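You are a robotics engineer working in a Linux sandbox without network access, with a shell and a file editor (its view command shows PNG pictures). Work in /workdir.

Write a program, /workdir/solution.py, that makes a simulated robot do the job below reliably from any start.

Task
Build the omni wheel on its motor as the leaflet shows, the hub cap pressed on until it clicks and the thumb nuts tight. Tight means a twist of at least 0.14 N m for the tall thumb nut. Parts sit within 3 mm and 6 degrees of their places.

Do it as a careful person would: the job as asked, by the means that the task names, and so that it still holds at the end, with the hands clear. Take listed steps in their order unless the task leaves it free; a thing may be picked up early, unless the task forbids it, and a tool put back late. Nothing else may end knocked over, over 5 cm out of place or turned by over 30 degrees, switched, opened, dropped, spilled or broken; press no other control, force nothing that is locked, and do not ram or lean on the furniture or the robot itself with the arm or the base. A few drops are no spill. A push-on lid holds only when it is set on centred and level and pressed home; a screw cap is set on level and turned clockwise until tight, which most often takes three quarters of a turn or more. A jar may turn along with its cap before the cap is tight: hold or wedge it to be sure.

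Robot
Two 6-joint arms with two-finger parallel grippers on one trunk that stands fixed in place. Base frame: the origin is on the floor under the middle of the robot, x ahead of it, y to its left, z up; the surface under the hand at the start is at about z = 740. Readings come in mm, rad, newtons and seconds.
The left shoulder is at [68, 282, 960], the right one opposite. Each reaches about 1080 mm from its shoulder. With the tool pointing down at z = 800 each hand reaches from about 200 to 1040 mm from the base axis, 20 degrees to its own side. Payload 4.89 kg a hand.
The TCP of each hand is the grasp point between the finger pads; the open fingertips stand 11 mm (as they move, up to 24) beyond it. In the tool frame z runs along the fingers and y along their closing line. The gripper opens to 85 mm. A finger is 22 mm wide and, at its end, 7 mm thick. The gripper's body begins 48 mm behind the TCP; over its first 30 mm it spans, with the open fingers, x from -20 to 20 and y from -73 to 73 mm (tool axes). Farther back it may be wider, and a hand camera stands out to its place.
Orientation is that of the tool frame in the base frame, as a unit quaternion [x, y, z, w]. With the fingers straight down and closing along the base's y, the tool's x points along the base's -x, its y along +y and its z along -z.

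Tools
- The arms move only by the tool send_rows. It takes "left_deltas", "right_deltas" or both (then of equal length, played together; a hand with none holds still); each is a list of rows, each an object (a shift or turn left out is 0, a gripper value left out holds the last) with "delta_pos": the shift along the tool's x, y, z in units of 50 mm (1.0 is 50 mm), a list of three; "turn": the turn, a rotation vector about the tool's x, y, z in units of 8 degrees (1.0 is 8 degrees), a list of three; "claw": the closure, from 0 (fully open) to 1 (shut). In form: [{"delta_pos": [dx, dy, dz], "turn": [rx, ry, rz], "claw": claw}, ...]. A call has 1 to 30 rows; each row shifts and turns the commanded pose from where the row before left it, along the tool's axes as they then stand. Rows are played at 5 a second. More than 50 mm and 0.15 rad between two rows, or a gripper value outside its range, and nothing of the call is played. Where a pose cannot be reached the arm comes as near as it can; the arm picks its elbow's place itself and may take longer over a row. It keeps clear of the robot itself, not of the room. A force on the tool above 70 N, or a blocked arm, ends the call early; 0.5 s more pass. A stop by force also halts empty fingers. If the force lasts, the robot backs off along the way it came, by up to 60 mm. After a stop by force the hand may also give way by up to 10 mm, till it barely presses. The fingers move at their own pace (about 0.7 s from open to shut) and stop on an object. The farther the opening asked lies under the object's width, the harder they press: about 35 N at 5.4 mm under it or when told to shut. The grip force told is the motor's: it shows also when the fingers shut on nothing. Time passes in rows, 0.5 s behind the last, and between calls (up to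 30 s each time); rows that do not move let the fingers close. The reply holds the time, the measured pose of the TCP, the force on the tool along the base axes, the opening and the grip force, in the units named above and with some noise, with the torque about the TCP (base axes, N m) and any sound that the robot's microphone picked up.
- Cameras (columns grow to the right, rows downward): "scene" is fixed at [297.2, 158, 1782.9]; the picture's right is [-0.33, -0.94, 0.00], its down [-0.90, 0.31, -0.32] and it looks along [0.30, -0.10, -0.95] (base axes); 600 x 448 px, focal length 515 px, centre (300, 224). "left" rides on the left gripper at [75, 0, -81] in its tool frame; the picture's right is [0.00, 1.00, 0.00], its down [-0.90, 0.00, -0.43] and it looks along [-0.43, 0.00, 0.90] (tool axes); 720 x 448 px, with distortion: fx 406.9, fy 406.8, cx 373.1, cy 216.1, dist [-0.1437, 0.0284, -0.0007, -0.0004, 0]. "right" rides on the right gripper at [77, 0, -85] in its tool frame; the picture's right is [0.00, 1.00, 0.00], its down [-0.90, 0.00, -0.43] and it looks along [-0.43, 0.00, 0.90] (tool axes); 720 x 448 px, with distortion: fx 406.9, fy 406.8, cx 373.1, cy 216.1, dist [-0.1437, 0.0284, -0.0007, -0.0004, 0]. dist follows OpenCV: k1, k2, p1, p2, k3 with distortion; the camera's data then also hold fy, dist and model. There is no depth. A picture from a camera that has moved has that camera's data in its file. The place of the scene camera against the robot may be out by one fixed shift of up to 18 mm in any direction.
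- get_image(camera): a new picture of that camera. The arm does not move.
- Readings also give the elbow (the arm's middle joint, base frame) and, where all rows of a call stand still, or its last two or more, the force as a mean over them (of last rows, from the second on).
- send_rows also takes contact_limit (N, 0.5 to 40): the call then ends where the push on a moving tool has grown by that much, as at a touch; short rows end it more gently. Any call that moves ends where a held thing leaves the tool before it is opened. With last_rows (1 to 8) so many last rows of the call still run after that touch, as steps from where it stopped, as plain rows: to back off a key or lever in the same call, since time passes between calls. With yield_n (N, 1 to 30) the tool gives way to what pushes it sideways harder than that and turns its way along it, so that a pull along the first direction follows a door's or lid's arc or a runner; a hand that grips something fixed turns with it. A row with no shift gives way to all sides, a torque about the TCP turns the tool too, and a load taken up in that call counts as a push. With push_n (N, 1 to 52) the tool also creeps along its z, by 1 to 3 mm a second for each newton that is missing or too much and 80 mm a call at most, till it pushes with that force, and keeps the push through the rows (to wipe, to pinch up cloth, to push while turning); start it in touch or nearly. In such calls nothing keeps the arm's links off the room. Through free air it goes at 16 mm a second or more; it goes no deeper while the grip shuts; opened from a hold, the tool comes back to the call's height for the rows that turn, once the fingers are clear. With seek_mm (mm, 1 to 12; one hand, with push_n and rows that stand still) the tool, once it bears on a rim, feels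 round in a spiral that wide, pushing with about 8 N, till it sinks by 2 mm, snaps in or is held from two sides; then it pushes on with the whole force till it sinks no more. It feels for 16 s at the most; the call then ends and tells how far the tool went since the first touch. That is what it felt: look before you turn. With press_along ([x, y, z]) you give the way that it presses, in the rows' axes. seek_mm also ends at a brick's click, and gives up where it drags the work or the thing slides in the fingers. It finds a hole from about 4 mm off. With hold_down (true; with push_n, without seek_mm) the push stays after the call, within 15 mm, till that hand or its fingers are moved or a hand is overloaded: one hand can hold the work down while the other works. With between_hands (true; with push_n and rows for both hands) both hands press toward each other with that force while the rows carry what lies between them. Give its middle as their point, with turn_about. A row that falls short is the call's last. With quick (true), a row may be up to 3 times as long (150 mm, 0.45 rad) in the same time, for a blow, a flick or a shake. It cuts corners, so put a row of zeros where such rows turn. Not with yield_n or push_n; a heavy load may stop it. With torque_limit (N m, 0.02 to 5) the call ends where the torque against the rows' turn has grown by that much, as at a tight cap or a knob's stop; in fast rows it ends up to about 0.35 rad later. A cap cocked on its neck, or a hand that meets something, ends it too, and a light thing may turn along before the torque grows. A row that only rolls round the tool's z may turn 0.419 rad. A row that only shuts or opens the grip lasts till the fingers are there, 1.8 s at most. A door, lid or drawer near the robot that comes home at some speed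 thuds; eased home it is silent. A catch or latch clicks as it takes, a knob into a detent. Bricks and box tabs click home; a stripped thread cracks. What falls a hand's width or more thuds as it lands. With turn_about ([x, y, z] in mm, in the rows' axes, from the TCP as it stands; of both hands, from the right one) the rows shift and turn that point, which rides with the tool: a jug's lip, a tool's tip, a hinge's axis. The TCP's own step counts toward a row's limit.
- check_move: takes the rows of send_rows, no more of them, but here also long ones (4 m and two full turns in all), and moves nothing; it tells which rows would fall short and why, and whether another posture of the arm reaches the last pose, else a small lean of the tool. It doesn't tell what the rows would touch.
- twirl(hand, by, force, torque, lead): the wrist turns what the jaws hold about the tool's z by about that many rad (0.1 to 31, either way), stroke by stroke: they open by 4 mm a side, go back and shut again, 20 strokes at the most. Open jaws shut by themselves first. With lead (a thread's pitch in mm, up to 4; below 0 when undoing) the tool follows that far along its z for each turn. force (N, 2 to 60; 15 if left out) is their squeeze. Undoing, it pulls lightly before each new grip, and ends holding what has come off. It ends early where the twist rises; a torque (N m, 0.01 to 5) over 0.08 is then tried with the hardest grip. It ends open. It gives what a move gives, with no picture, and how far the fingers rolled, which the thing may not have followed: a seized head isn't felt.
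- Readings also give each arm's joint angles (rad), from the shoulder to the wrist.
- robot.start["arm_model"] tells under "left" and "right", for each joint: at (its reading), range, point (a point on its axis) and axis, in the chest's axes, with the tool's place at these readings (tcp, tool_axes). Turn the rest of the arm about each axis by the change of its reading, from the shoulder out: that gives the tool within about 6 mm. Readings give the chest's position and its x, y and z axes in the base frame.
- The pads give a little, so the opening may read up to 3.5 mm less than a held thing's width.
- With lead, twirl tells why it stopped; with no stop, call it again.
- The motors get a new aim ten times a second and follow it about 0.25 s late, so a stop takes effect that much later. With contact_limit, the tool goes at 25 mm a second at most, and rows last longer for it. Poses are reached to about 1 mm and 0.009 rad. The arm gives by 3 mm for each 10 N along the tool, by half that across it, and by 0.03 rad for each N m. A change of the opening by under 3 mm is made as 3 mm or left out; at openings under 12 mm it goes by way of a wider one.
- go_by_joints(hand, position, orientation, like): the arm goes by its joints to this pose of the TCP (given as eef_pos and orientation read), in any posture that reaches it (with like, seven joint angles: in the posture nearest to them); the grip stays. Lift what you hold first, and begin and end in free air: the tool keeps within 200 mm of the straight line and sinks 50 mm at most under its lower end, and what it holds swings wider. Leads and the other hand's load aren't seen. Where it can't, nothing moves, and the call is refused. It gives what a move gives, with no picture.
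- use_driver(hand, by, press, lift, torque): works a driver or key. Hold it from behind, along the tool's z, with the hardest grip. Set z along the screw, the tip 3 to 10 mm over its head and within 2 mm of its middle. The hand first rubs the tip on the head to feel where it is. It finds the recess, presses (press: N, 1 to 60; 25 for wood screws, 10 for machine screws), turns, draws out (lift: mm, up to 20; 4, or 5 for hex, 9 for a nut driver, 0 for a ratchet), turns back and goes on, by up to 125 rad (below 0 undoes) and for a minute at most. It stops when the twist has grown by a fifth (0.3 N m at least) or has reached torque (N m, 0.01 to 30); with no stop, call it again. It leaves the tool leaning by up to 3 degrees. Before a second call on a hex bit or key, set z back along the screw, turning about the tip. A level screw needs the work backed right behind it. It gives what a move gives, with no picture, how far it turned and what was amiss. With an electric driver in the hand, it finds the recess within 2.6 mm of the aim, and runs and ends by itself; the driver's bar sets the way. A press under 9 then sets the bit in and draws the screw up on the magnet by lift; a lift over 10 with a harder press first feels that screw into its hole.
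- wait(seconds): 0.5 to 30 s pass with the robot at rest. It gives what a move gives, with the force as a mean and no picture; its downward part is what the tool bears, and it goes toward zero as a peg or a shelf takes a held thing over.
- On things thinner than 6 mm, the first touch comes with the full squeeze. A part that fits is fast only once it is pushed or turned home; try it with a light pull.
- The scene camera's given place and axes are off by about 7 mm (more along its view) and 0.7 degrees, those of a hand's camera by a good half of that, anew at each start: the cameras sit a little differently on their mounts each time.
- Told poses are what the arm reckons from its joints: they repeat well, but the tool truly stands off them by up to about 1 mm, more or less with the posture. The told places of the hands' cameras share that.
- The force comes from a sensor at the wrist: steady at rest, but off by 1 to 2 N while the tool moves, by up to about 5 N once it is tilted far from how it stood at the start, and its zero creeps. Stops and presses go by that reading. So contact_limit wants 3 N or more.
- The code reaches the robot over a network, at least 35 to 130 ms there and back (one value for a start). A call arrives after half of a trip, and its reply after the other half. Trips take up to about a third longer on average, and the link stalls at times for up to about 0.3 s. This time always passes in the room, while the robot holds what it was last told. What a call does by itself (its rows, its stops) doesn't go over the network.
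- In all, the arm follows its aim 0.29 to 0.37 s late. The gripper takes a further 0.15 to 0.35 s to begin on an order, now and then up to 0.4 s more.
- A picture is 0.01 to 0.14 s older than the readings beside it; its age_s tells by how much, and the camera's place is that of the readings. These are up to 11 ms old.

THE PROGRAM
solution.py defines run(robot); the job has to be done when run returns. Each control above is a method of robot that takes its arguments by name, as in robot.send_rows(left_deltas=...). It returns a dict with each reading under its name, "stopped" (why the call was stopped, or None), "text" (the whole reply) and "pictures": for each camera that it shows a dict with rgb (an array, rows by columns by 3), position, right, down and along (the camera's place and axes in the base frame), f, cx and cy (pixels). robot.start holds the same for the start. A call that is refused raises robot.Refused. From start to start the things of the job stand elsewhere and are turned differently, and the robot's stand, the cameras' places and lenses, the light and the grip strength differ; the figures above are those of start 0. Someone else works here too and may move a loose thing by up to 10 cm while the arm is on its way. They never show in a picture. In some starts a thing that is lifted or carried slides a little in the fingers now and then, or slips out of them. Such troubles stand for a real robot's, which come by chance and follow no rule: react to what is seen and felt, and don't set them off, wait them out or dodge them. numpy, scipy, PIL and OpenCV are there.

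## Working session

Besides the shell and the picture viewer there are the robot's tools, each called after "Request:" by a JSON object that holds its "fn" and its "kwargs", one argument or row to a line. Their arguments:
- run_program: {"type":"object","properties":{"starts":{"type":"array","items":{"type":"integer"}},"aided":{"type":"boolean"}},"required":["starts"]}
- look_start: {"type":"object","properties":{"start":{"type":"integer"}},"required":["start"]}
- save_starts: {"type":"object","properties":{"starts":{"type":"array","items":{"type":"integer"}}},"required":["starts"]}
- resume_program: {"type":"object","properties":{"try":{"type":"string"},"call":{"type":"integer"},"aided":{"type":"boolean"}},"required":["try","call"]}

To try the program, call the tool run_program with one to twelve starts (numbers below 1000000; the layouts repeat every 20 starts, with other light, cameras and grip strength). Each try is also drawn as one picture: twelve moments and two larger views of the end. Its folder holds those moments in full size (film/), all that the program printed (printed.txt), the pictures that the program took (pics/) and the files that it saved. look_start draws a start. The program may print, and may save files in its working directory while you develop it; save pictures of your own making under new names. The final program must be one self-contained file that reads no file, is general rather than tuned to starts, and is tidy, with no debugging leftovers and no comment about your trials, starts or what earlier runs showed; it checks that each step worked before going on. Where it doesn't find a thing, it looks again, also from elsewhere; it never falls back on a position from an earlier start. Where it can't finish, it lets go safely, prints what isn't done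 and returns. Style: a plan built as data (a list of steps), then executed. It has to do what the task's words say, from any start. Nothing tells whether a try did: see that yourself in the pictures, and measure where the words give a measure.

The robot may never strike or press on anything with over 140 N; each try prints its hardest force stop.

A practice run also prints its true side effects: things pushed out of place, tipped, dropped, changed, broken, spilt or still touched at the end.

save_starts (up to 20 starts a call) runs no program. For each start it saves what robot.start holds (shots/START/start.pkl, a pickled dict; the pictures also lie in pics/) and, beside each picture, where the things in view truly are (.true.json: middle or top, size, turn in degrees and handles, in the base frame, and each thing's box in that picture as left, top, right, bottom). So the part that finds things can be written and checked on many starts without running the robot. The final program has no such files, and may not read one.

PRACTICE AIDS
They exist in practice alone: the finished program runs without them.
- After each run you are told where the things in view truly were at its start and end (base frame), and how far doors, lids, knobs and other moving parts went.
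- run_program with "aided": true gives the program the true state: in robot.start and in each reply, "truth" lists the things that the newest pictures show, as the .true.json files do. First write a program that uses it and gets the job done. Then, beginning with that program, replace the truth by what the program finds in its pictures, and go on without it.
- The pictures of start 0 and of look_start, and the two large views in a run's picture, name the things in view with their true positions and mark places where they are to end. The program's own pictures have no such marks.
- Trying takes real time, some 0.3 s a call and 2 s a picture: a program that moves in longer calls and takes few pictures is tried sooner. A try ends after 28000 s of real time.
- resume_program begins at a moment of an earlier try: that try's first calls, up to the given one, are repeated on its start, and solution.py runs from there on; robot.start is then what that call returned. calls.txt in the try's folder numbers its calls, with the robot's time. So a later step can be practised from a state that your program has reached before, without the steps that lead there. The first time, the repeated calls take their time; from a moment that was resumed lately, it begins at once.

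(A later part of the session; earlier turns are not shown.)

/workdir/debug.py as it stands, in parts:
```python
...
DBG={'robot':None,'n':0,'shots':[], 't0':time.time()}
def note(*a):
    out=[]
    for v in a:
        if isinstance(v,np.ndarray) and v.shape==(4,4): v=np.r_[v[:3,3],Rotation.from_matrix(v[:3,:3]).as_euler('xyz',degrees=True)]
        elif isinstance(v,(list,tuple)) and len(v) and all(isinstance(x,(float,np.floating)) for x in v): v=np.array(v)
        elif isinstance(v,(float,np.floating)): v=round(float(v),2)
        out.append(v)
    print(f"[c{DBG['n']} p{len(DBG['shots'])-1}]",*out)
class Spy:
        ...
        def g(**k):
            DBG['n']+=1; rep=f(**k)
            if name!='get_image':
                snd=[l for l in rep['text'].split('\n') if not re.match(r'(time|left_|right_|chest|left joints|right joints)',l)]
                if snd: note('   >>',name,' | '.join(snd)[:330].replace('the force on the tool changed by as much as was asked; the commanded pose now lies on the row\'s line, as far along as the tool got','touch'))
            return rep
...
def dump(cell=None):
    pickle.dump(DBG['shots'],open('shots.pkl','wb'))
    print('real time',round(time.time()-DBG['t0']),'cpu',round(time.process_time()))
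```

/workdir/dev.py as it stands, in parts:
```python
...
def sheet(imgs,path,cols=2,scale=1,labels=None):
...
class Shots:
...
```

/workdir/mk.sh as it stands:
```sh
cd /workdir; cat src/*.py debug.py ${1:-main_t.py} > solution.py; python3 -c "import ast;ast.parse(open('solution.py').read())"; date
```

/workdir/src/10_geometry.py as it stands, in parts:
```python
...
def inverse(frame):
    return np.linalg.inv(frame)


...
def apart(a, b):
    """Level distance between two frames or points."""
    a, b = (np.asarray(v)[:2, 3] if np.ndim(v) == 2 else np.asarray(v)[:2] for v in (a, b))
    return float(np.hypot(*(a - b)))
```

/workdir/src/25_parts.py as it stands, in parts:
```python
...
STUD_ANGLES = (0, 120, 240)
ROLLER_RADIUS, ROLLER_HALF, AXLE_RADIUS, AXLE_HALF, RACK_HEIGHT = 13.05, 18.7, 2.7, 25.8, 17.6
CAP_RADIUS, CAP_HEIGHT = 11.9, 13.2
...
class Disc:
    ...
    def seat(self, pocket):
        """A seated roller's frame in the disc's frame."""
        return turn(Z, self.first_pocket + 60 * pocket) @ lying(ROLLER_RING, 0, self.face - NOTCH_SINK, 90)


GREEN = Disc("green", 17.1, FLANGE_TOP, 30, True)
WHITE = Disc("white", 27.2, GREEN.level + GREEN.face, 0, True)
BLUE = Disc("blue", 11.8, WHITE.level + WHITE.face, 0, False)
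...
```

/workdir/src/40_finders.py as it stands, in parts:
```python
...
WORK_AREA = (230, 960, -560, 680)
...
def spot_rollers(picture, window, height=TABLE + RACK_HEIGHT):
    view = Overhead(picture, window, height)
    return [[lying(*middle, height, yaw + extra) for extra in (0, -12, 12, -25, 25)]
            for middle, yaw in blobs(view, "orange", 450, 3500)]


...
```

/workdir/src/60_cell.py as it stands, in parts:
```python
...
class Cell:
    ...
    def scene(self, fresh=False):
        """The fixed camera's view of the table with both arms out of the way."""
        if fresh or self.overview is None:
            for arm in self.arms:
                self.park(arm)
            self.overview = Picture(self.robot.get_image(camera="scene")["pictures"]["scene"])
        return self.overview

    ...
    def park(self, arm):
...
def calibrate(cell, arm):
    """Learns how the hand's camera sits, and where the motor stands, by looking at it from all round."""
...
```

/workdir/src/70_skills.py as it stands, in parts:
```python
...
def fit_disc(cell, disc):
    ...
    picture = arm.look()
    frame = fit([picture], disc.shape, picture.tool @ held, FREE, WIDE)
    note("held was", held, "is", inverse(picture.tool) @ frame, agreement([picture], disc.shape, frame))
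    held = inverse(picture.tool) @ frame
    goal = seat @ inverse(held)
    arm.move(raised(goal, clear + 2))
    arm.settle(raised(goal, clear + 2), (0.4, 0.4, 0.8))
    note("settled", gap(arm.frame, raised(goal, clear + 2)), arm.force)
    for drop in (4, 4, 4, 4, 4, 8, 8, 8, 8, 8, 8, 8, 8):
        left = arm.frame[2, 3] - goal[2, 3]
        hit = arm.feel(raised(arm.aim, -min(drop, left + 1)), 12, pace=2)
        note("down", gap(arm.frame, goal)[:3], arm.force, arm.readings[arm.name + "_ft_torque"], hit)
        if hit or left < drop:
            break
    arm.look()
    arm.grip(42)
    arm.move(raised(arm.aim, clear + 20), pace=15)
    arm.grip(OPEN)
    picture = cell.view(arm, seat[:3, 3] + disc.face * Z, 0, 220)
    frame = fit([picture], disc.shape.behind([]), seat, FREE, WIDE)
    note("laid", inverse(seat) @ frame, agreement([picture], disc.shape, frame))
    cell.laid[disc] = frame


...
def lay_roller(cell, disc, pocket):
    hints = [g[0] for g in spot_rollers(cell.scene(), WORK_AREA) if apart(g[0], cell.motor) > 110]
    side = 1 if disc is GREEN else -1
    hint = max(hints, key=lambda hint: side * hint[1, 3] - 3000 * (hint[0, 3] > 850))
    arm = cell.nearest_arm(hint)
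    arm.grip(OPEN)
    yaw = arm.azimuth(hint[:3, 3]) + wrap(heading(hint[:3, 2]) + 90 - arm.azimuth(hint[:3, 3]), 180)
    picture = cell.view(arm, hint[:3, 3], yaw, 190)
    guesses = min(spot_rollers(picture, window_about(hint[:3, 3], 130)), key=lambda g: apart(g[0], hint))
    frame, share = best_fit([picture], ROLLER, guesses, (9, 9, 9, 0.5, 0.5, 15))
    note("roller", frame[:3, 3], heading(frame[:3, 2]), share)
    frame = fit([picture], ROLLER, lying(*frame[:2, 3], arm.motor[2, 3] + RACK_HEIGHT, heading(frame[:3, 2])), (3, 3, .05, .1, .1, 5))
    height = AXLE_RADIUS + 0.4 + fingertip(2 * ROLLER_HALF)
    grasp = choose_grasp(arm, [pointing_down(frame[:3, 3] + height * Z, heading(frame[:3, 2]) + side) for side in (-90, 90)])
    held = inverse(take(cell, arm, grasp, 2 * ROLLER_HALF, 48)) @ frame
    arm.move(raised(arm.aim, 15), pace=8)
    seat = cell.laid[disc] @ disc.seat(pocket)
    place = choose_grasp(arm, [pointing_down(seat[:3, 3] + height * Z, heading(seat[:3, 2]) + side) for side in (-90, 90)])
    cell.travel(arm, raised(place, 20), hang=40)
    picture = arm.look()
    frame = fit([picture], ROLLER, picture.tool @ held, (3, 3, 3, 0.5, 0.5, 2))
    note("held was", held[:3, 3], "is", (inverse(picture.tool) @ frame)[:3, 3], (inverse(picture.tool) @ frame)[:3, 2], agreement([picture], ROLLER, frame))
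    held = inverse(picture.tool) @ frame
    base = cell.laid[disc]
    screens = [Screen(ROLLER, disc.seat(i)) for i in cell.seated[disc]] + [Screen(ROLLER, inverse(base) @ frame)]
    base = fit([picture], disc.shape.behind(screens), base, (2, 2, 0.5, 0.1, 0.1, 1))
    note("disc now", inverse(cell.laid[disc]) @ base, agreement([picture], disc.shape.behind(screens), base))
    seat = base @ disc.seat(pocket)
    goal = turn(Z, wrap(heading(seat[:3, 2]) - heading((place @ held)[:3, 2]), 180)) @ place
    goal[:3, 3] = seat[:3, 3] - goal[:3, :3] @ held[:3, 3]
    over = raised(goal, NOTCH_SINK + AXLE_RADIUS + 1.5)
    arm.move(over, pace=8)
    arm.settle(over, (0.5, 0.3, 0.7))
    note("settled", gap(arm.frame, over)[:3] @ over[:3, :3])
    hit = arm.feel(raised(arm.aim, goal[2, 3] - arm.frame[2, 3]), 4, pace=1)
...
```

View /workdir/tmp/a.png

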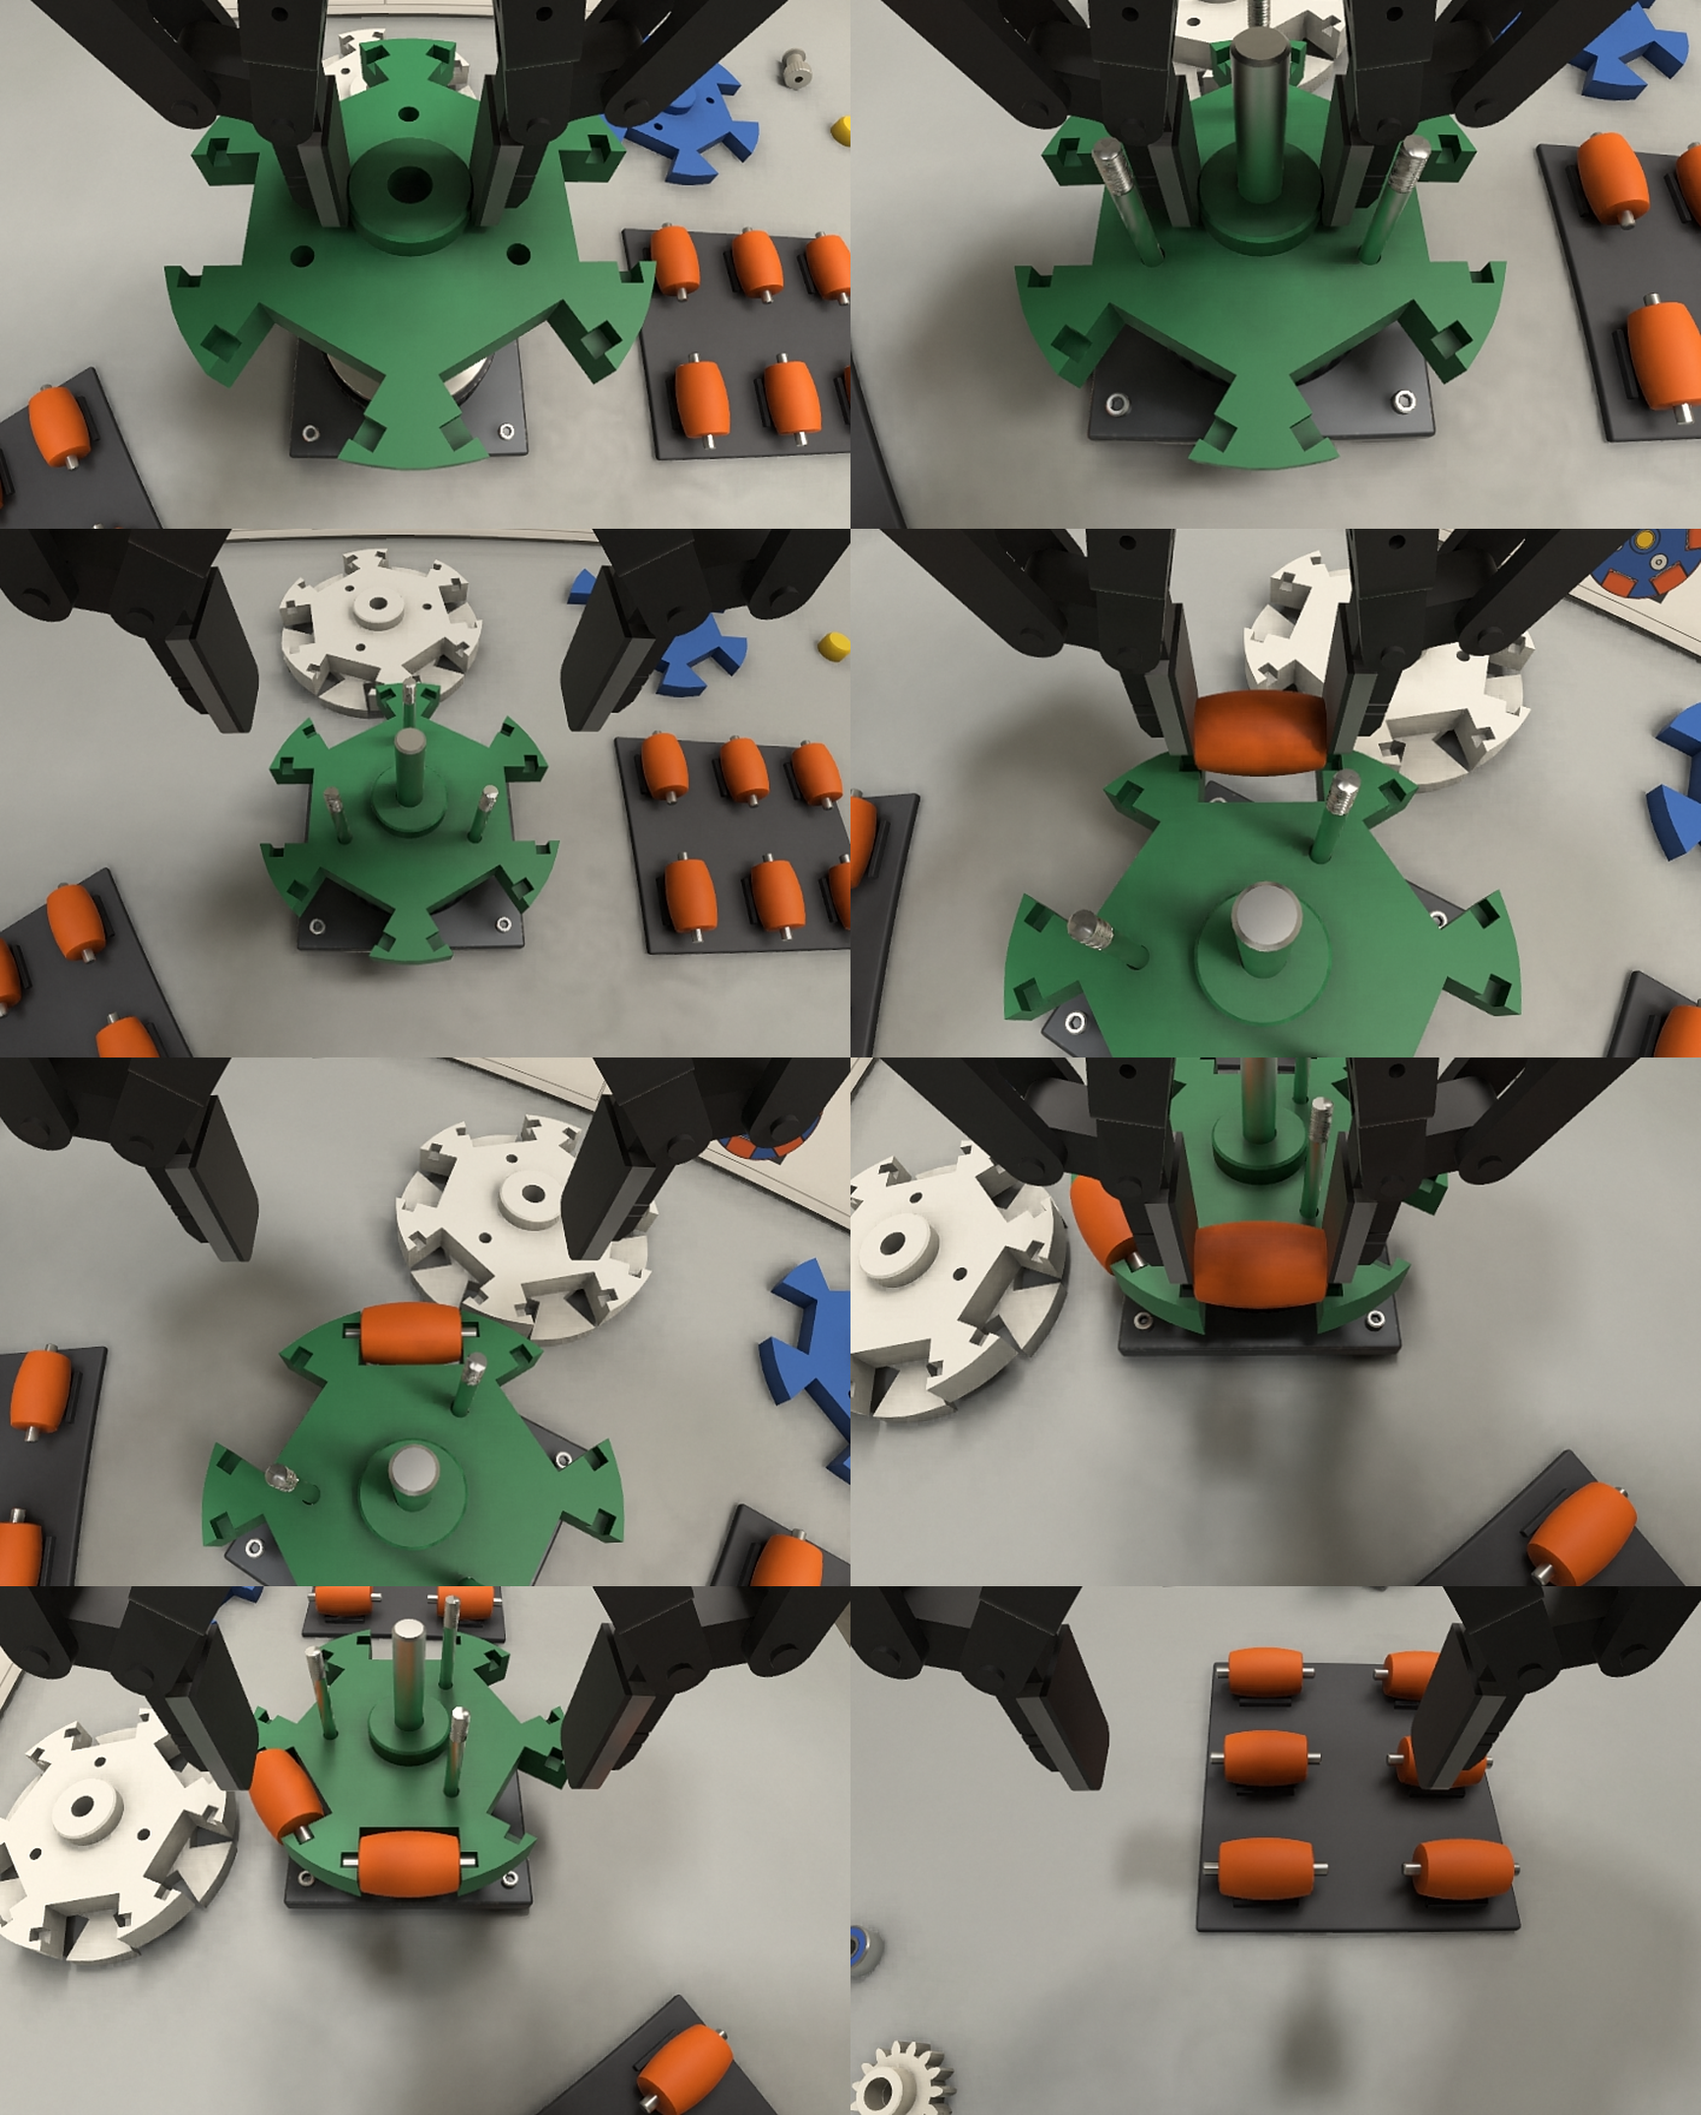

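```bash
cd /workdir && sed -i 's/= 13.05, 18.7, 2.7, 25.8, 17.6/= 13.05, 18.8, 2.7, 25.8, 17.8/' src/25_parts.py && python3 - <<'E'
s=open('src/70_skills.py').read()
s=s.replace('''    for drop in (4, 4, 4, 4, 4, 8, 8, 8, 8, 8, 8, 8, 8):''','''    for drop in (4, 4, 4, 4, 4, 60):''')
s=s.replace('''    hints = [g[0] for g in spot_rollers(cell.scene(), WORK_AREA) if apart(g[0], cell.motor) > 110]
    side = 1 if disc is GREEN else -1
    hint = max(hints, key=lambda hint: side * hint[1, 3] - 3000 * (hint[0, 3] > 850))
''','''    hints = [g[0] for g in spot_rollers(cell.scene(), WORK_AREA) if apart(g[0], cell.motor) > 110 and all(apart(g[0], u) > 5 for u in cell.used)]
    side = 1 if disc is GREEN else -1
    hint = max(hints, key=lambda hint: side * hint[1, 3] - 3000 * (hint[0, 3] > 850))
    cell.used.append(hint)
''')
s=s.replace("    cell.laid[disc] = frame\n","    cell.laid[disc] = inverse(arm.motor) @ frame\n")
s=s.replace("seat = cell.laid[disc] @ disc.seat(pocket)","seat = arm.motor @ cell.laid[disc] @ disc.seat(pocket)").replace("base = cell.laid[disc]\n","base = arm.motor @ cell.laid[disc]\n").replace("inverse(cell.laid[disc]) @ base","inverse(arm.motor @ cell.laid[disc]) @ base")
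open('src/70_skills.py','w').write(s)
s=open('debug.py').read()
s+='''
def checkpoint(cell,tag):
    st={'arms':[{k:v for k,v in a.__dict__.items() if k not in('robot','readings')} for a in cell.arms],
        'readings':{k:v for k,v in cell.arms[0].readings.items() if k!='pictures'},
        'cell':{k:v for k,v in cell.__dict__.items() if k not in('robot','arms','overview')}}
    def enc(v):
        if isinstance(v,dict): return {(('@'+k.tag) if hasattr(k,'tag') else k):enc(x) for k,x in v.items()}
        return v
    DBG.setdefault('ck',{})[DBG['n']]=pickle.dumps(enc(st)); note('== checkpoint',tag,DBG['n'])
    pickle.dump(DBG['ck'],open('ck.pkl','wb'))
for _n,_v in list(globals().items()):
    if type(_v).__name__ in('Disc','Kind'): _v.tag=_n
def restore(robot,blob,n):
    import base64
    def dec(v):
        if isinstance(v,dict): return {(globals()[k[1:]] if isinstance(k,str) and k[:1]=='@' else k):dec(x) for k,x in v.items()}
        return v
    st=dec(pickle.loads(base64.b64decode(blob)))
    spy=Spy(robot); spy.start=dict(st['readings']); spy.start.update({k:v for k,v in robot.start.items() if k!='pictures'})
    cell=Cell(spy); cell.__dict__.update(st['cell'])
    for a,d in zip(cell.arms,st['arms']): a.__dict__.update(d)
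    DBG['n']=n
    return cell
'''
open('debug.py','w').write(s)
E
cat > main_t.py <<'E'
def run(robot):
    cell = Cell(Spy(robot)); cell.used=[]
    try:
        for arm in cell.arms: cell.park(arm)
        for arm in cell.arms[::-1]: calibrate(cell, arm)
        checkpoint(cell,'cal')
        for disc in (GREEN,WHITE,BLUE):
            fit_disc(cell, disc); checkpoint(cell,disc.name)
            if disc is not BLUE:
                for i in range(6): lay_roller(cell, disc, i); checkpoint(cell,i)
    except Exception: print(traceback.format_exc())
    dump()
E
cat > mkres.py <<'E'
import sys,glob,pickle,base64,os
run,n,main=sys.argv[1],int(sys.argv[2]),sys.argv[3]
d=[x for x in sorted(glob.glob('/workdir/runs/*')) if os.path.basename(x).startswith(run)][0]
ck=pickle.load(open(d+'/ck.pkl','rb'))
open('/workdir/tmp/main_r.py','w').write('BLOB=%r\nNCALL=%d\n'%(base64.b64encode(ck[n]),n)+open(main).read())
os.system('sh /workdir/mk.sh tmp/main_r.py'); print(os.path.basename(d),n)
E
sh mk.sh
```

```text
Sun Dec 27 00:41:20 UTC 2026
```

Request:
{"fn": "run_program", "kwargs": {
  "starts": [0],
  "aided": false
}}

```text
start 0: the program ran to its end; ended at 552 s after 346 calls; force stops 0; side effects: none; picture: runs/008_start0/film.png
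truly, at the start (base frame, mm): wheel disc middle [720.0, 260.0, 753.0], turned -74.0 degrees; wheel disc middle [771.0, 60.0, 758.0], turned -170.0 degrees; wheel disc middle [793.0, -162.0, 750.0], turned 180.0 degrees; wheel roller middle [420.0, 277.0, 758.0], turned 124.0 degrees; wheel roller middle [452.0, 229.0, 758.0], turned 124.0 degrees; wheel roller middle [484.0, 182.0, 758.0], turned 124.0 degrees; wheel roller middle [490.0, 324.0, 758.0], turned 124.0 degrees; wheel roller middle [522.0, 277.0, 758.0], turned 124.0 degrees; wheel roller middle [554.0, 229.0, 758.0], turned 124.0 degrees; wheel roller middle [566.0, -119.0, 758.0], turned 87.0 degrees; wheel roller middle [564.0, -176.0, 758.0], turned 87.0 degrees; wheel roller middle [561.0, -233.0, 758.0], turned 87.0 degrees; wheel roller middle [650.0, -122.0, 758.0], turned 87.0 degrees; wheel roller middle [647.0, -179.0, 758.0], turned 87.0 degrees; wheel roller middle [645.0, -236.0, 758.0], turned 87.0 degrees; hub cap middle [776.0, -325.0, 747.0], turned 1.0 degrees
truly, at the end (base frame, mm): wheel disc middle [605.0, 40.0, 799.0], turned -90.0 degrees; wheel disc middle [605.0, 40.0, 821.0], turned 150.0 degrees; wheel disc middle [605.0, 40.0, 841.0], turned 150.0 degrees; wheel roller middle [605.0, 102.0, 800.0], turned 90.0 degrees; wheel roller middle [551.0, 9.0, 800.0], turned -150.0 degrees; wheel roller middle [659.0, 9.0, 800.0], turned 150.0 degrees; wheel roller middle [659.0, 71.0, 800.0], turned -150.0 degrees; wheel roller middle [551.0, 71.0, 800.0], turned 150.0 degrees; wheel roller middle [605.0, -22.0, 800.0], turned 90.0 degrees; wheel roller middle [635.0, -14.0, 827.0], turned 120.0 degrees; wheel roller middle [542.0, 39.0, 827.0], turned 0.0 degrees; wheel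 roller middle [636.0, 94.0, 827.0], turned 60.0 degrees; wheel roller middle [574.0, -14.0, 827.0], turned 60.0 degrees; wheel roller middle [574.0, 93.0, 827.0], turned 120.0 degrees; wheel roller middle [667.0, 40.0, 827.0], turned 0.0 degrees; hub cap middle [776.0, -325.0, 747.0], turned 1.0 degrees
0.31  0.  ] 0.62
[c259 p45] == checkpoint 2 259
[c262 p46] roller [ 563.07 -175.23  757.94] 177.39 0.98
[c266 p46] at grasp [-0.21  0.23 -0.08] [ 0.6 -1.   0.7]
[c267 p46] gripped 38.0 35.1 [ 0.5 -1.   1. ]
[c270 p47] held was [-0.33  0.19 26.22] is [-0.85  0.08 26.97] [0. 1. 0.] 1.0
[c270 p47] disc now [ 0.23 -0.22  0.03  0.   -0.02 -0.02] 0.71
[c279 p47] settled [-0.37  0.32 -0.41]
[c280 p47] down [-0.17  0.32  0.89] [ 0.1 -0.7  0.4] False
[c285 p48] seated [-3.04 -1.92 -0.11  0.04  1.11 -0.01] 0.85
[c285 p48] == checkpoint 3 285
[c288 p49] roller [ 649.68 -121.81  757.14] 177.5 0.96
[c292 p49] at grasp [-0.06 -0.35 -0.58] [ 0.9 -1.2  1.1]
[c293 p49] gripped 38.0 34.5 [ 0.5 -1.4  1.1]
[c296 p50] held was [ 0.31 -0.07 26.72] is [-0.77  0.11 27.67] [-0.  1.  0.] 0.97
[c296 p50] disc now [-0.17 -0.37 -0.24  0.   -0.    0.  ] 0.82
[c297 p50] settled [-0.22  0.16  0.4 ]
[c298 p50] down [ 0.11  0.32 -0.2 ] [-0.1 -0.8  0.7] False
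[c303 p51] seated [-4.93 -1.31  0.02  0.48  0.67  0.01] 0.7
[c303 p51] == checkpoint 4 303
[c306 p52] roller [ 565.68 -117.91  757.18] 177.4 0.98
[c310 p52] at grasp [-0.05 -0.12 -0.78] [ 0.4 -0.4  0.6]
[c311 p52] gripped 38.0 34.4 [-0.3 -0.5  1.1]
[c314 p53] held was [ 0.2  -0.06 27.02] is [ 0.2   0.21 27.95] [-0.  1. -0.] 0.96
[c314 p53] disc now [-0.07 -0.6  -0.01  0.01  0.01 -0.05] 0.67
[c317 p53] settled [-0.46 -0.27  0.32]
[c318 p53] down [-0.01 -0.24 -0.58] [ 0.9 -0.6  1.7] False
[c323 p54] seated [-5.16 -1.68  0.23 -0.47 -0.31  0.  ] 0.76
[c323 p54] == checkpoint 5 323
[c325 p55] blue disc [ 792.35 -161.08  739.69   -0.06    0.02   29.55] 0.98
[c329 p55] at grasp [-0.33  0.23 -0.53] [ 0.6 -1.5  1.3]
[c330 p55] gripped 36.1 34.7 [ 1.1 -1.   0.8]
[c333 p56] held was [   0.22    0.2    36.66  179.94    0.21 -179.91] is [   0.02   -0.06   36.65  179.97    0.11 -179.81] 0.99
[c334 p56] settled [-0.35 -0.01 -0.67  0.    0.    0.01] [ 0.5 -1.7 -0.6]
[c335 p56] down [ -0.25   0.09 -28.77] [ 0.6 -0.6 -1.3] [0.11 0.1  0.01] False
[c336 p56] down [ -0.55  -0.11 -24.77] [ 0.5 -1.  -0.5] [0.14 0.08 0.01] False
[c337 p56] down [ -0.55  -0.01 -20.67] [-0.3 -0.1 -0.1] [ 0.01 -0.02 -0.01] False
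[c338 p56] down [ -0.45  -0.01 -16.57] [ 0.3 -0.2 -0.4] [ 0.05  0.04 -0.02] False
[c339 p56] down [ -0.35   0.09 -12.47] [ 0.2 -1.4 -0.3] [0.19 0.02 0.  ] False
[c340 p56] down [-0.05 -0.11 -0.77] [ 0.6 -1.2  3.2] [0.2  0.11 0.01] False
[c346 p58] laid [ 0.15  0.03  0.71 -0.03 -0.05 -0.21] 0.81
[c346 p58] == checkpoint blue disc 346
real time 800 cpu 14
```

```bash
cd /workdir && cat runs/008_start0/printed.txt | cut -c1-170; cat > t5.py <<'E'
exec(open('dev.py').read())
S=Shots('008'); print(len(S))
sheet([S[i].rgb[::-1,::-1] for i in (32,34,35,36,53,54,57,58)],'tmp/a.png',2,1.2)
E
python3 t5.py
```

```text
[c13 p5] right mount [ 0.39  1.12 -1.94 -0.15  0.43 -0.07] motor [604.77  40.51 739.88   0.     0.    -0.07] rotor [604.77  40.52 739.88  -0.     0.    -0.09] bias [-0.09
[c24 p10] left mount [  1.02   2.35 -13.75   0.34  -0.23   0.32] motor [604.29  39.96 740.     0.     0.    -0.03] rotor [604.29  39.97 739.99  -0.     0.    -0.02] bias 
[c24 p10] == checkpoint cal 24
[c26 p11] green disc [719.96 260.11 740.02   0.01  -0.06  16.01] 0.99
[c30 p11] at grasp [ 0.08  0.35 -0.07] [ 0.4 -0.1  0.5]
[c31 p11] gripped 36.1 34.1 [ 0.  -0.9  1.1]
[c34 p12] held was [ -0.33   0.18  41.19 179.98   0.12 179.99] is [  0.24   0.29  41.5  179.98   0.12 179.93] 0.96
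[c35 p12] settled [-0.25  0.21 -0.51 -0.01 -0.    0.  ] [-0.1  0.  -1.3]
[c36 p12] down [  0.15   0.31 -72.71] [ 0.3 -0.3 -1.5] [0.03 0.04 0.03] False
[c37 p12] down [  0.15   0.11 -68.61] [-0.1 -0.1 -1.7] [0.04 0.02 0.01] False
[c38 p12] down [  0.05   0.21 -64.31] [-0.5  0.1 -1.5] [ 0.01 -0.04  0.04] False
[c39 p12] down [ -0.15   0.01 -60.51] [ 0.1  0.1 -1.6] [0.04 0.01 0.02] False
[c40 p12] down [  0.05   0.11 -56.11] [ 0.  -0.6 -1.3] [0.12 0.04 0.01] False
[c41 p12] down [ 0.05 -0.39 -0.21] [0.2 0.4 2.3] [-0.09  0.07  0.01] False
[c47 p14] laid [ 0.28 -0.14  0.43  0.04 -0.02 -0.14] 0.88
[c47 p14] == checkpoint green disc 47
[c50 p15] roller [489.29 323.9  757.74] -146.08 0.96
[c54 p15] at grasp [ 0.41  0.36 -0.36] [-0.1 -0.1 -0.2]
[c55 p15] gripped 38.0 34.6 [ 0.  -0.1  0.6]
[c58 p16] held was [ 0.04  0.67 26.6 ] is [-0.72  0.09 27.54] [ 0. -1.  0.] 0.94
[c58 p16] disc now [-0.08  0.46  0.01  0.02 -0.01  0.01] 0.85
[c60 p16] settled [ 0.03 -0.29  0.18]
[c61 p16] down [ 0.04 -0.51 -0.12] [ 0.6 -0.1 -0.4] False
[c66 p17] seated [ 0.53 -0.47  0.04 -0.09  0.45 -0.  ] 0.93
[c66 p17] == checkpoint 0 66
[c69 p18] roller [419.58 276.55 757.81] -146.25 0.95
[c73 p18] at grasp [0.22 0.29 0.04] [ 0.5 -0.4  0. ]
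[c74 p18] gripped 38.0 34.3 [ 0.4 -0.4  0.1]
[c77 p19] held was [ 0.13  0.45 26.  ] is [ 0.06  0.03 26.31] [-0. -1.  0.] 0.94
[c77 p19] disc now [-0.09  0.09  0.17 -0.02  0.    0.05] 0.67
[c86 p19] settled [ 0.79 -0.29 -0.02]
[c87 p19] down [-0.11  0.01 -0.02] [ 0.6 -0.1  0.5] False
[c92 p20] seated [ 0.08  0.06 -0.11 -0.08 -0.09  0.  ] 0.98
[c92 p20] == checkpoint 1 92
[c95 p21] roller [521.24 276.53 758.11] -146.18 0.96
[c99 p21] at grasp [-0.16  0.26 -0.36] [0.7 0.1 0.2]
[c100 p21] gripped 38.0 34.5 [0.5 0.  0.3]
[c103 p22] held was [ 0.19  0.02 26.61] is [ 0.59 -0.13 26.66] [-0. -1.  0.] 0.97
[c103 p22] disc now [-0.41  0.09  0.08 -0.02 -0.02 -0.05] 0.74
[c104 p22] settled [-0.13  0.16  0.27]
[c105 p22]    >> send_rows stopped in row 8 (left hand): touch
[c105 p22] down [0.51 0.25 0.27] [-0.1 -0.3  1. ] True
[c110 p23] seated [ 0.5  -0.03 -0.09 -0.21 -0.03  0.01] 0.98
[c110 p23] == checkpoint 2 110
[c113 p24] roller [451.66 229.19 757.77] -146.26 0.96
[c117 p24] at grasp [-0.7  -0.65 -0.26] [ 0.2 -0.3  0.6]
[c118 p24] gripped 38.0 34.5 [-0.2 -0.3  3.6]
[c121 p25] held was [-0.07 -1.1  26.4 ] is [-0.16 -0.01 27.17] [ 0. -1. -0.] 0.99
[c121 p25] disc now [-0.26  0.14 -0.01  0.01 -0.02  0.06] 0.72
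[c122 p25] settled [ 0.41 -0.19  0.47]
[c123 p25] down [ 0.41 -0.19 -0.43] [ 0.4 -0.4  0.8] False
[c128 p26] seated [ 0.5   0.11 -0.24 -0.73  0.66  0.  ] 0.97
[c128 p26] == checkpoint 3 128
[c131 p27] roller [553.44 229.13 757.41] -145.95 0.94
[c135 p27] at grasp [-0.31  0.01 -0.07] [ 0.6 -0.6  0.6]
[c136 p27] gripped 38.0 34.8 [ 0.4 -0.8  1. ]
[c139 p28] held was [ 0.15 -0.12 26.31] is [ 0.25  0.08 26.84] [-0. -1.  0.] 0.99
[c139 p28] disc now [-0.04  0.25  0.02 -0.01 -0.02  0.04] 0.81
[c140 p28] settled [-0.14 -0.25 -0.65]
[c141 p28] down [-0.04 -0.05  0.55] [ 0.3 -0.1 -0.1] False
[c146 p29] seated [ 0.84 -1.    0.11  0.17  0.42  0.  ] 0.9
[c146 p29] == checkpoint 4 146
[c149 p30] roller [483.9  181.75 756.79] -145.87 0.96
[c153 p30] at grasp [-0.25 -0.35  0.23] [0.6 0.  0.3]
[c154 p30] gripped 38.0 34.7 [ 0.6 -0.2  0.1]
[c157 p31] held was [-0.18 -0.36 26.01] is [-0.41 -0.01 26.98] [ 0.01 -1.   -0.  ] 0.99
[c157 p31] disc now [-0.15  0.2  -0.09  0.   -0.01  0.05] 0.8
[c158 p31] settled [-0.12  0.26  0.18]
[c159 p31] down [-0.14 -0.19 -0.42] [ 0.4 -0.6  0.4] False
[c164 p32] seated [ 0.83 -0.26  0.24 -0.27 -0.39  0.  ] 0.81
[c164 p32] == checkpoint 5 164
[c166 p33] white disc [770.59  60.12 740.09  -0.03  -0.    40.12] 1.0
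[c170 p33] at grasp [-0.57  0.16 -0.86] [ 0.6 -0.5  0.3]
[c171 p33] gripped 36.1 35.2 [ 0.4 -0.4  0.5]
[c174 p34] held was [   0.51    0.1    52.08 -179.93    0.09  120.18] is [  0.37   0.38  52.42 179.96   0.26 120.15] 0.99
[c180 p34] settled [ 0.22 -0.33  0.52  0.   -0.    0.  ] [ 0.2 -0.2 -2.9]
[c181 p34] down [  0.02  -0.53 -54.98] [ 0.4 -0.4 -2.7] [0.05 0.05 0.02] False
[c182 p34] down [ -0.28  -0.63 -51.38] [ 1.  -0.4 -3. ] [0.06 0.14 0.04] False
[c183 p34] down [ -0.18  -0.53 -46.28] [-0.1 -0.1 -3. ] [ 0.01 -0.02  0.01] False
[c184 p34] down [  0.12  -0.73 -42.68] [ 0.2 -0.5 -2.6] [0.05 0.05 0.03] False
[c185 p34] down [ -0.18  -0.33 -38.98] [ 0.2 -0.7 -2.8] [0.09 0.02 0.03] False
[c186 p34] down [ 0.12 -0.03 -0.48] [ 1.1 -0.4  0.1] [-0.01  0.05  0.07] False
[c192 p36] laid [-0.33  0.17  0.74  0.   -0.08  0.02] 0.95
[c192 p36] == checkpoint white disc 192
[c196 p37] roller [ 644.49 -235.56  757.21] 177.31 0.98
[c200 p37] at grasp [ 0.34 -0.18 -0.78] [ 0.1 -0.2  0.8]
[c201 p37] gripped 38.0 34.7 [-0.2 -0.7  3.8]
[c204 p38] held was [ 0.17 -0.33 26.92] is [-1.37  0.41 28.61] [-0.  1.  0.] 0.88
[c204 p38] disc now [ 0.    0.44 -0.16 -0.01 -0.    0.05] 0.83
[c207 p38] settled [-0.23  0.12  0.05]
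[c208 p38]    >> send_rows stopped in row 8 (right hand): touch
[c208 p38] down [0.17 0.12 1.95] [ 1.2 -0.7 -0.2] True
[c213 p39] seated [ 1.51 -0.9  -0.38 -0.41  0.15  0.  ] 0.8
[c213 p39] == checkpoint 0 213
[c216 p40] roller [ 560.72 -232.26  757.68] 177.55 1.0
[c220 p40] at grasp [ 0.42 -0.23 -0.58] [ 0.1 -0.8 -0.1]
[c221 p40] gripped 38.0 35.1 [ 0.2 -0.9  0.4]
[c224 p41] held was [ 0.28 -0.44 26.82] is [-1.06  0.12 28.74] [0. 1. 0.] 0.96
[c224 p41] disc now [-0.35  0.05 -0.32 -0.   -0.01  0.08] 0.88
[c233 p41] settled [-0.1   0.39  0.72]
[c234 p41]    >> send_rows stopped in row 9 (right hand): touch
[c234 p41] down [0.7  0.38 1.62] [0.2 0.  1. ] True
[c239 p42] seated [ 0.6  -0.62 -0.29 -0.84 -1.58  0.01] 0.85
[c239 p42] == checkpoint 1 239
[c242 p43] roller [ 646.98 -178.83  757.16] 177.19 0.98
[c248 p43] at grasp [ 0.15 -0.58  0.12] [ 0.6 -0.2  0.5]
[c249 p43] gripped 38.0 34.8 [ 0.8 -0.3  0.6]
[c252 p44] held was [ 0.39 -0.24 26.02] is [-0.27 -0.09 26.87] [-0.  1.  0.] 0.97
[c252 p44] disc now [ 0.05 -0.68 -0.18  0.02  0.01 -0.05] 0.83
[c253 p44] settled [0.27 0.12 0.2 ]
[c254 p44] down [0.27 0.12 0.1 ] [ 0.3 -0.9  0.3] False
[c259 p45] seated [ 0.01  0.06 -0.2   0.47  0.31  0.  ] 0.62
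[c259 p45] == checkpoint 2 259
[c262 p46] roller [ 563.07 -175.23  757.94] 177.39 0.98
[c266 p46] at grasp [-0.21  0.23 -0.08] [ 0.6 -1.   0.7]
[c267 p46] gripped 38.0 35.1 [ 0.5 -1.   1. ]
[c270 p47] held was [-0.33  0.19 26.22] is [-0.85  0.08 26.97] [0. 1. 0.] 1.0
[c270 p47] disc now [ 0.23 -0.22  0.03  0.   -0.02 -0.02] 0.71
[c279 p47] settled [-0.37  0.32 -0.41]
[c280 p47] down [-0.17  0.32  0.89] [ 0.1 -0.7  0.4] False
[c285 p48] seated [-3.04 -1.92 -0.11  0.04  1.11 -0.01] 0.85
[c285 p48] == checkpoint 3 285
[c288 p49] roller [ 649.68 -121.81  757.14] 177.5 0.96
[c292 p49] at grasp [-0.06 -0.35 -0.58] [ 0.9 -1.2  1.1]
[c293 p49] gripped 38.0 34.5 [ 0.5 -1.4  1.1]
[c296 p50] held was [ 0.31 -0.07 26.72] is [-0.77  0.11 27.67] [-0.  1.  0.] 0.97
[c296 p50] disc now [-0.17 -0.37 -0.24  0.   -0.    0.  ] 0.82
[c297 p50] settled [-0.22  0.16  0.4 ]
[c298 p50] down [ 0.11  0.32 -0.2 ] [-0.1 -0.8  0.7] False
[c303 p51] seated [-4.93 -1.31  0.02  0.48  0.67  0.01] 0.7
[c303 p51] == checkpoint 4 303
[c306 p52] roller [ 565.68 -117.91  757.18] 177.4 0.98
[c310 p52] at grasp [-0.05 -0.12 -0.78] [ 0.4 -0.4  0.6]
[c311 p52] gripped 38.0 34.4 [-0.3 -0.5  1.1]
[c314 p53] held was [ 0.2  -0.06 27.02] is [ 0.2   0.21 27.95] [-0.  1. -0.] 0.96
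[c314 p53] disc now [-0.07 -0.6  -0.01  0.01  0.01 -0.05] 0.67
[c317 p53] settled [-0.46 -0.27  0.32]
[c318 p53] down [-0.01 -0.24 -0.58] [ 0.9 -0.6  1.7] False
[c323 p54] seated [-5.16 -1.68  0.23 -0.47 -0.31  0.  ] 0.76
[c323 p54] == checkpoint 5 323
[c325 p55] blue disc [ 792.35 -161.08  739.69   -0.06    0.02   29.55] 0.98
[c329 p55] at grasp [-0.33  0.23 -0.53] [ 0.6 -1.5  1.3]
[c330 p55] gripped 36.1 34.7 [ 1.1 -1.   0.8]
[c333 p56] held was [   0.22    0.2    36.66  179.94    0.21 -179.91] is [   0.02   -0.06   36.65  179.97    0.11 -179.81] 0.99
[c334 p56] settled [-0.35 -0.01 -0.67  0.    0.    0.01] [ 0.5 -1.7 -0.6]
[c335 p56] down [ -0.25   0.09 -28.77] [ 0.6 -0.6 -1.3] [0.11 0.1  0.01] False
[c336 p56] down [ -0.55  -0.11 -24.77] [ 0.5 -1.  -0.5] [0.14 0.08 0.01] False
[c337 p56] down [ -0.55  -0.01 -20.67] [-0.3 -0.1 -0.1] [ 0.01 -0.02 -0.01] False
[c338 p56] down [ -0.45  -0.01 -16.57] [ 0.3 -0.2 -0.4] [ 0.05  0.04 -0.02] False
[c339 p56] down [ -0.35   0.09 -12.47] [ 0.2 -1.4 -0.3] [0.19 0.02 0.  ] False
[c340 p56] down [-0.05 -0.11 -0.77] [ 0.6 -1.2  3.2] [0.2  0.11 0.01] False
[c346 p58] laid [ 0.15  0.03  0.71 -0.03 -0.05 -0.21] 0.81
[c346 p58] == checkpoint blue disc 346
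real time 800 cpu 14
59
```

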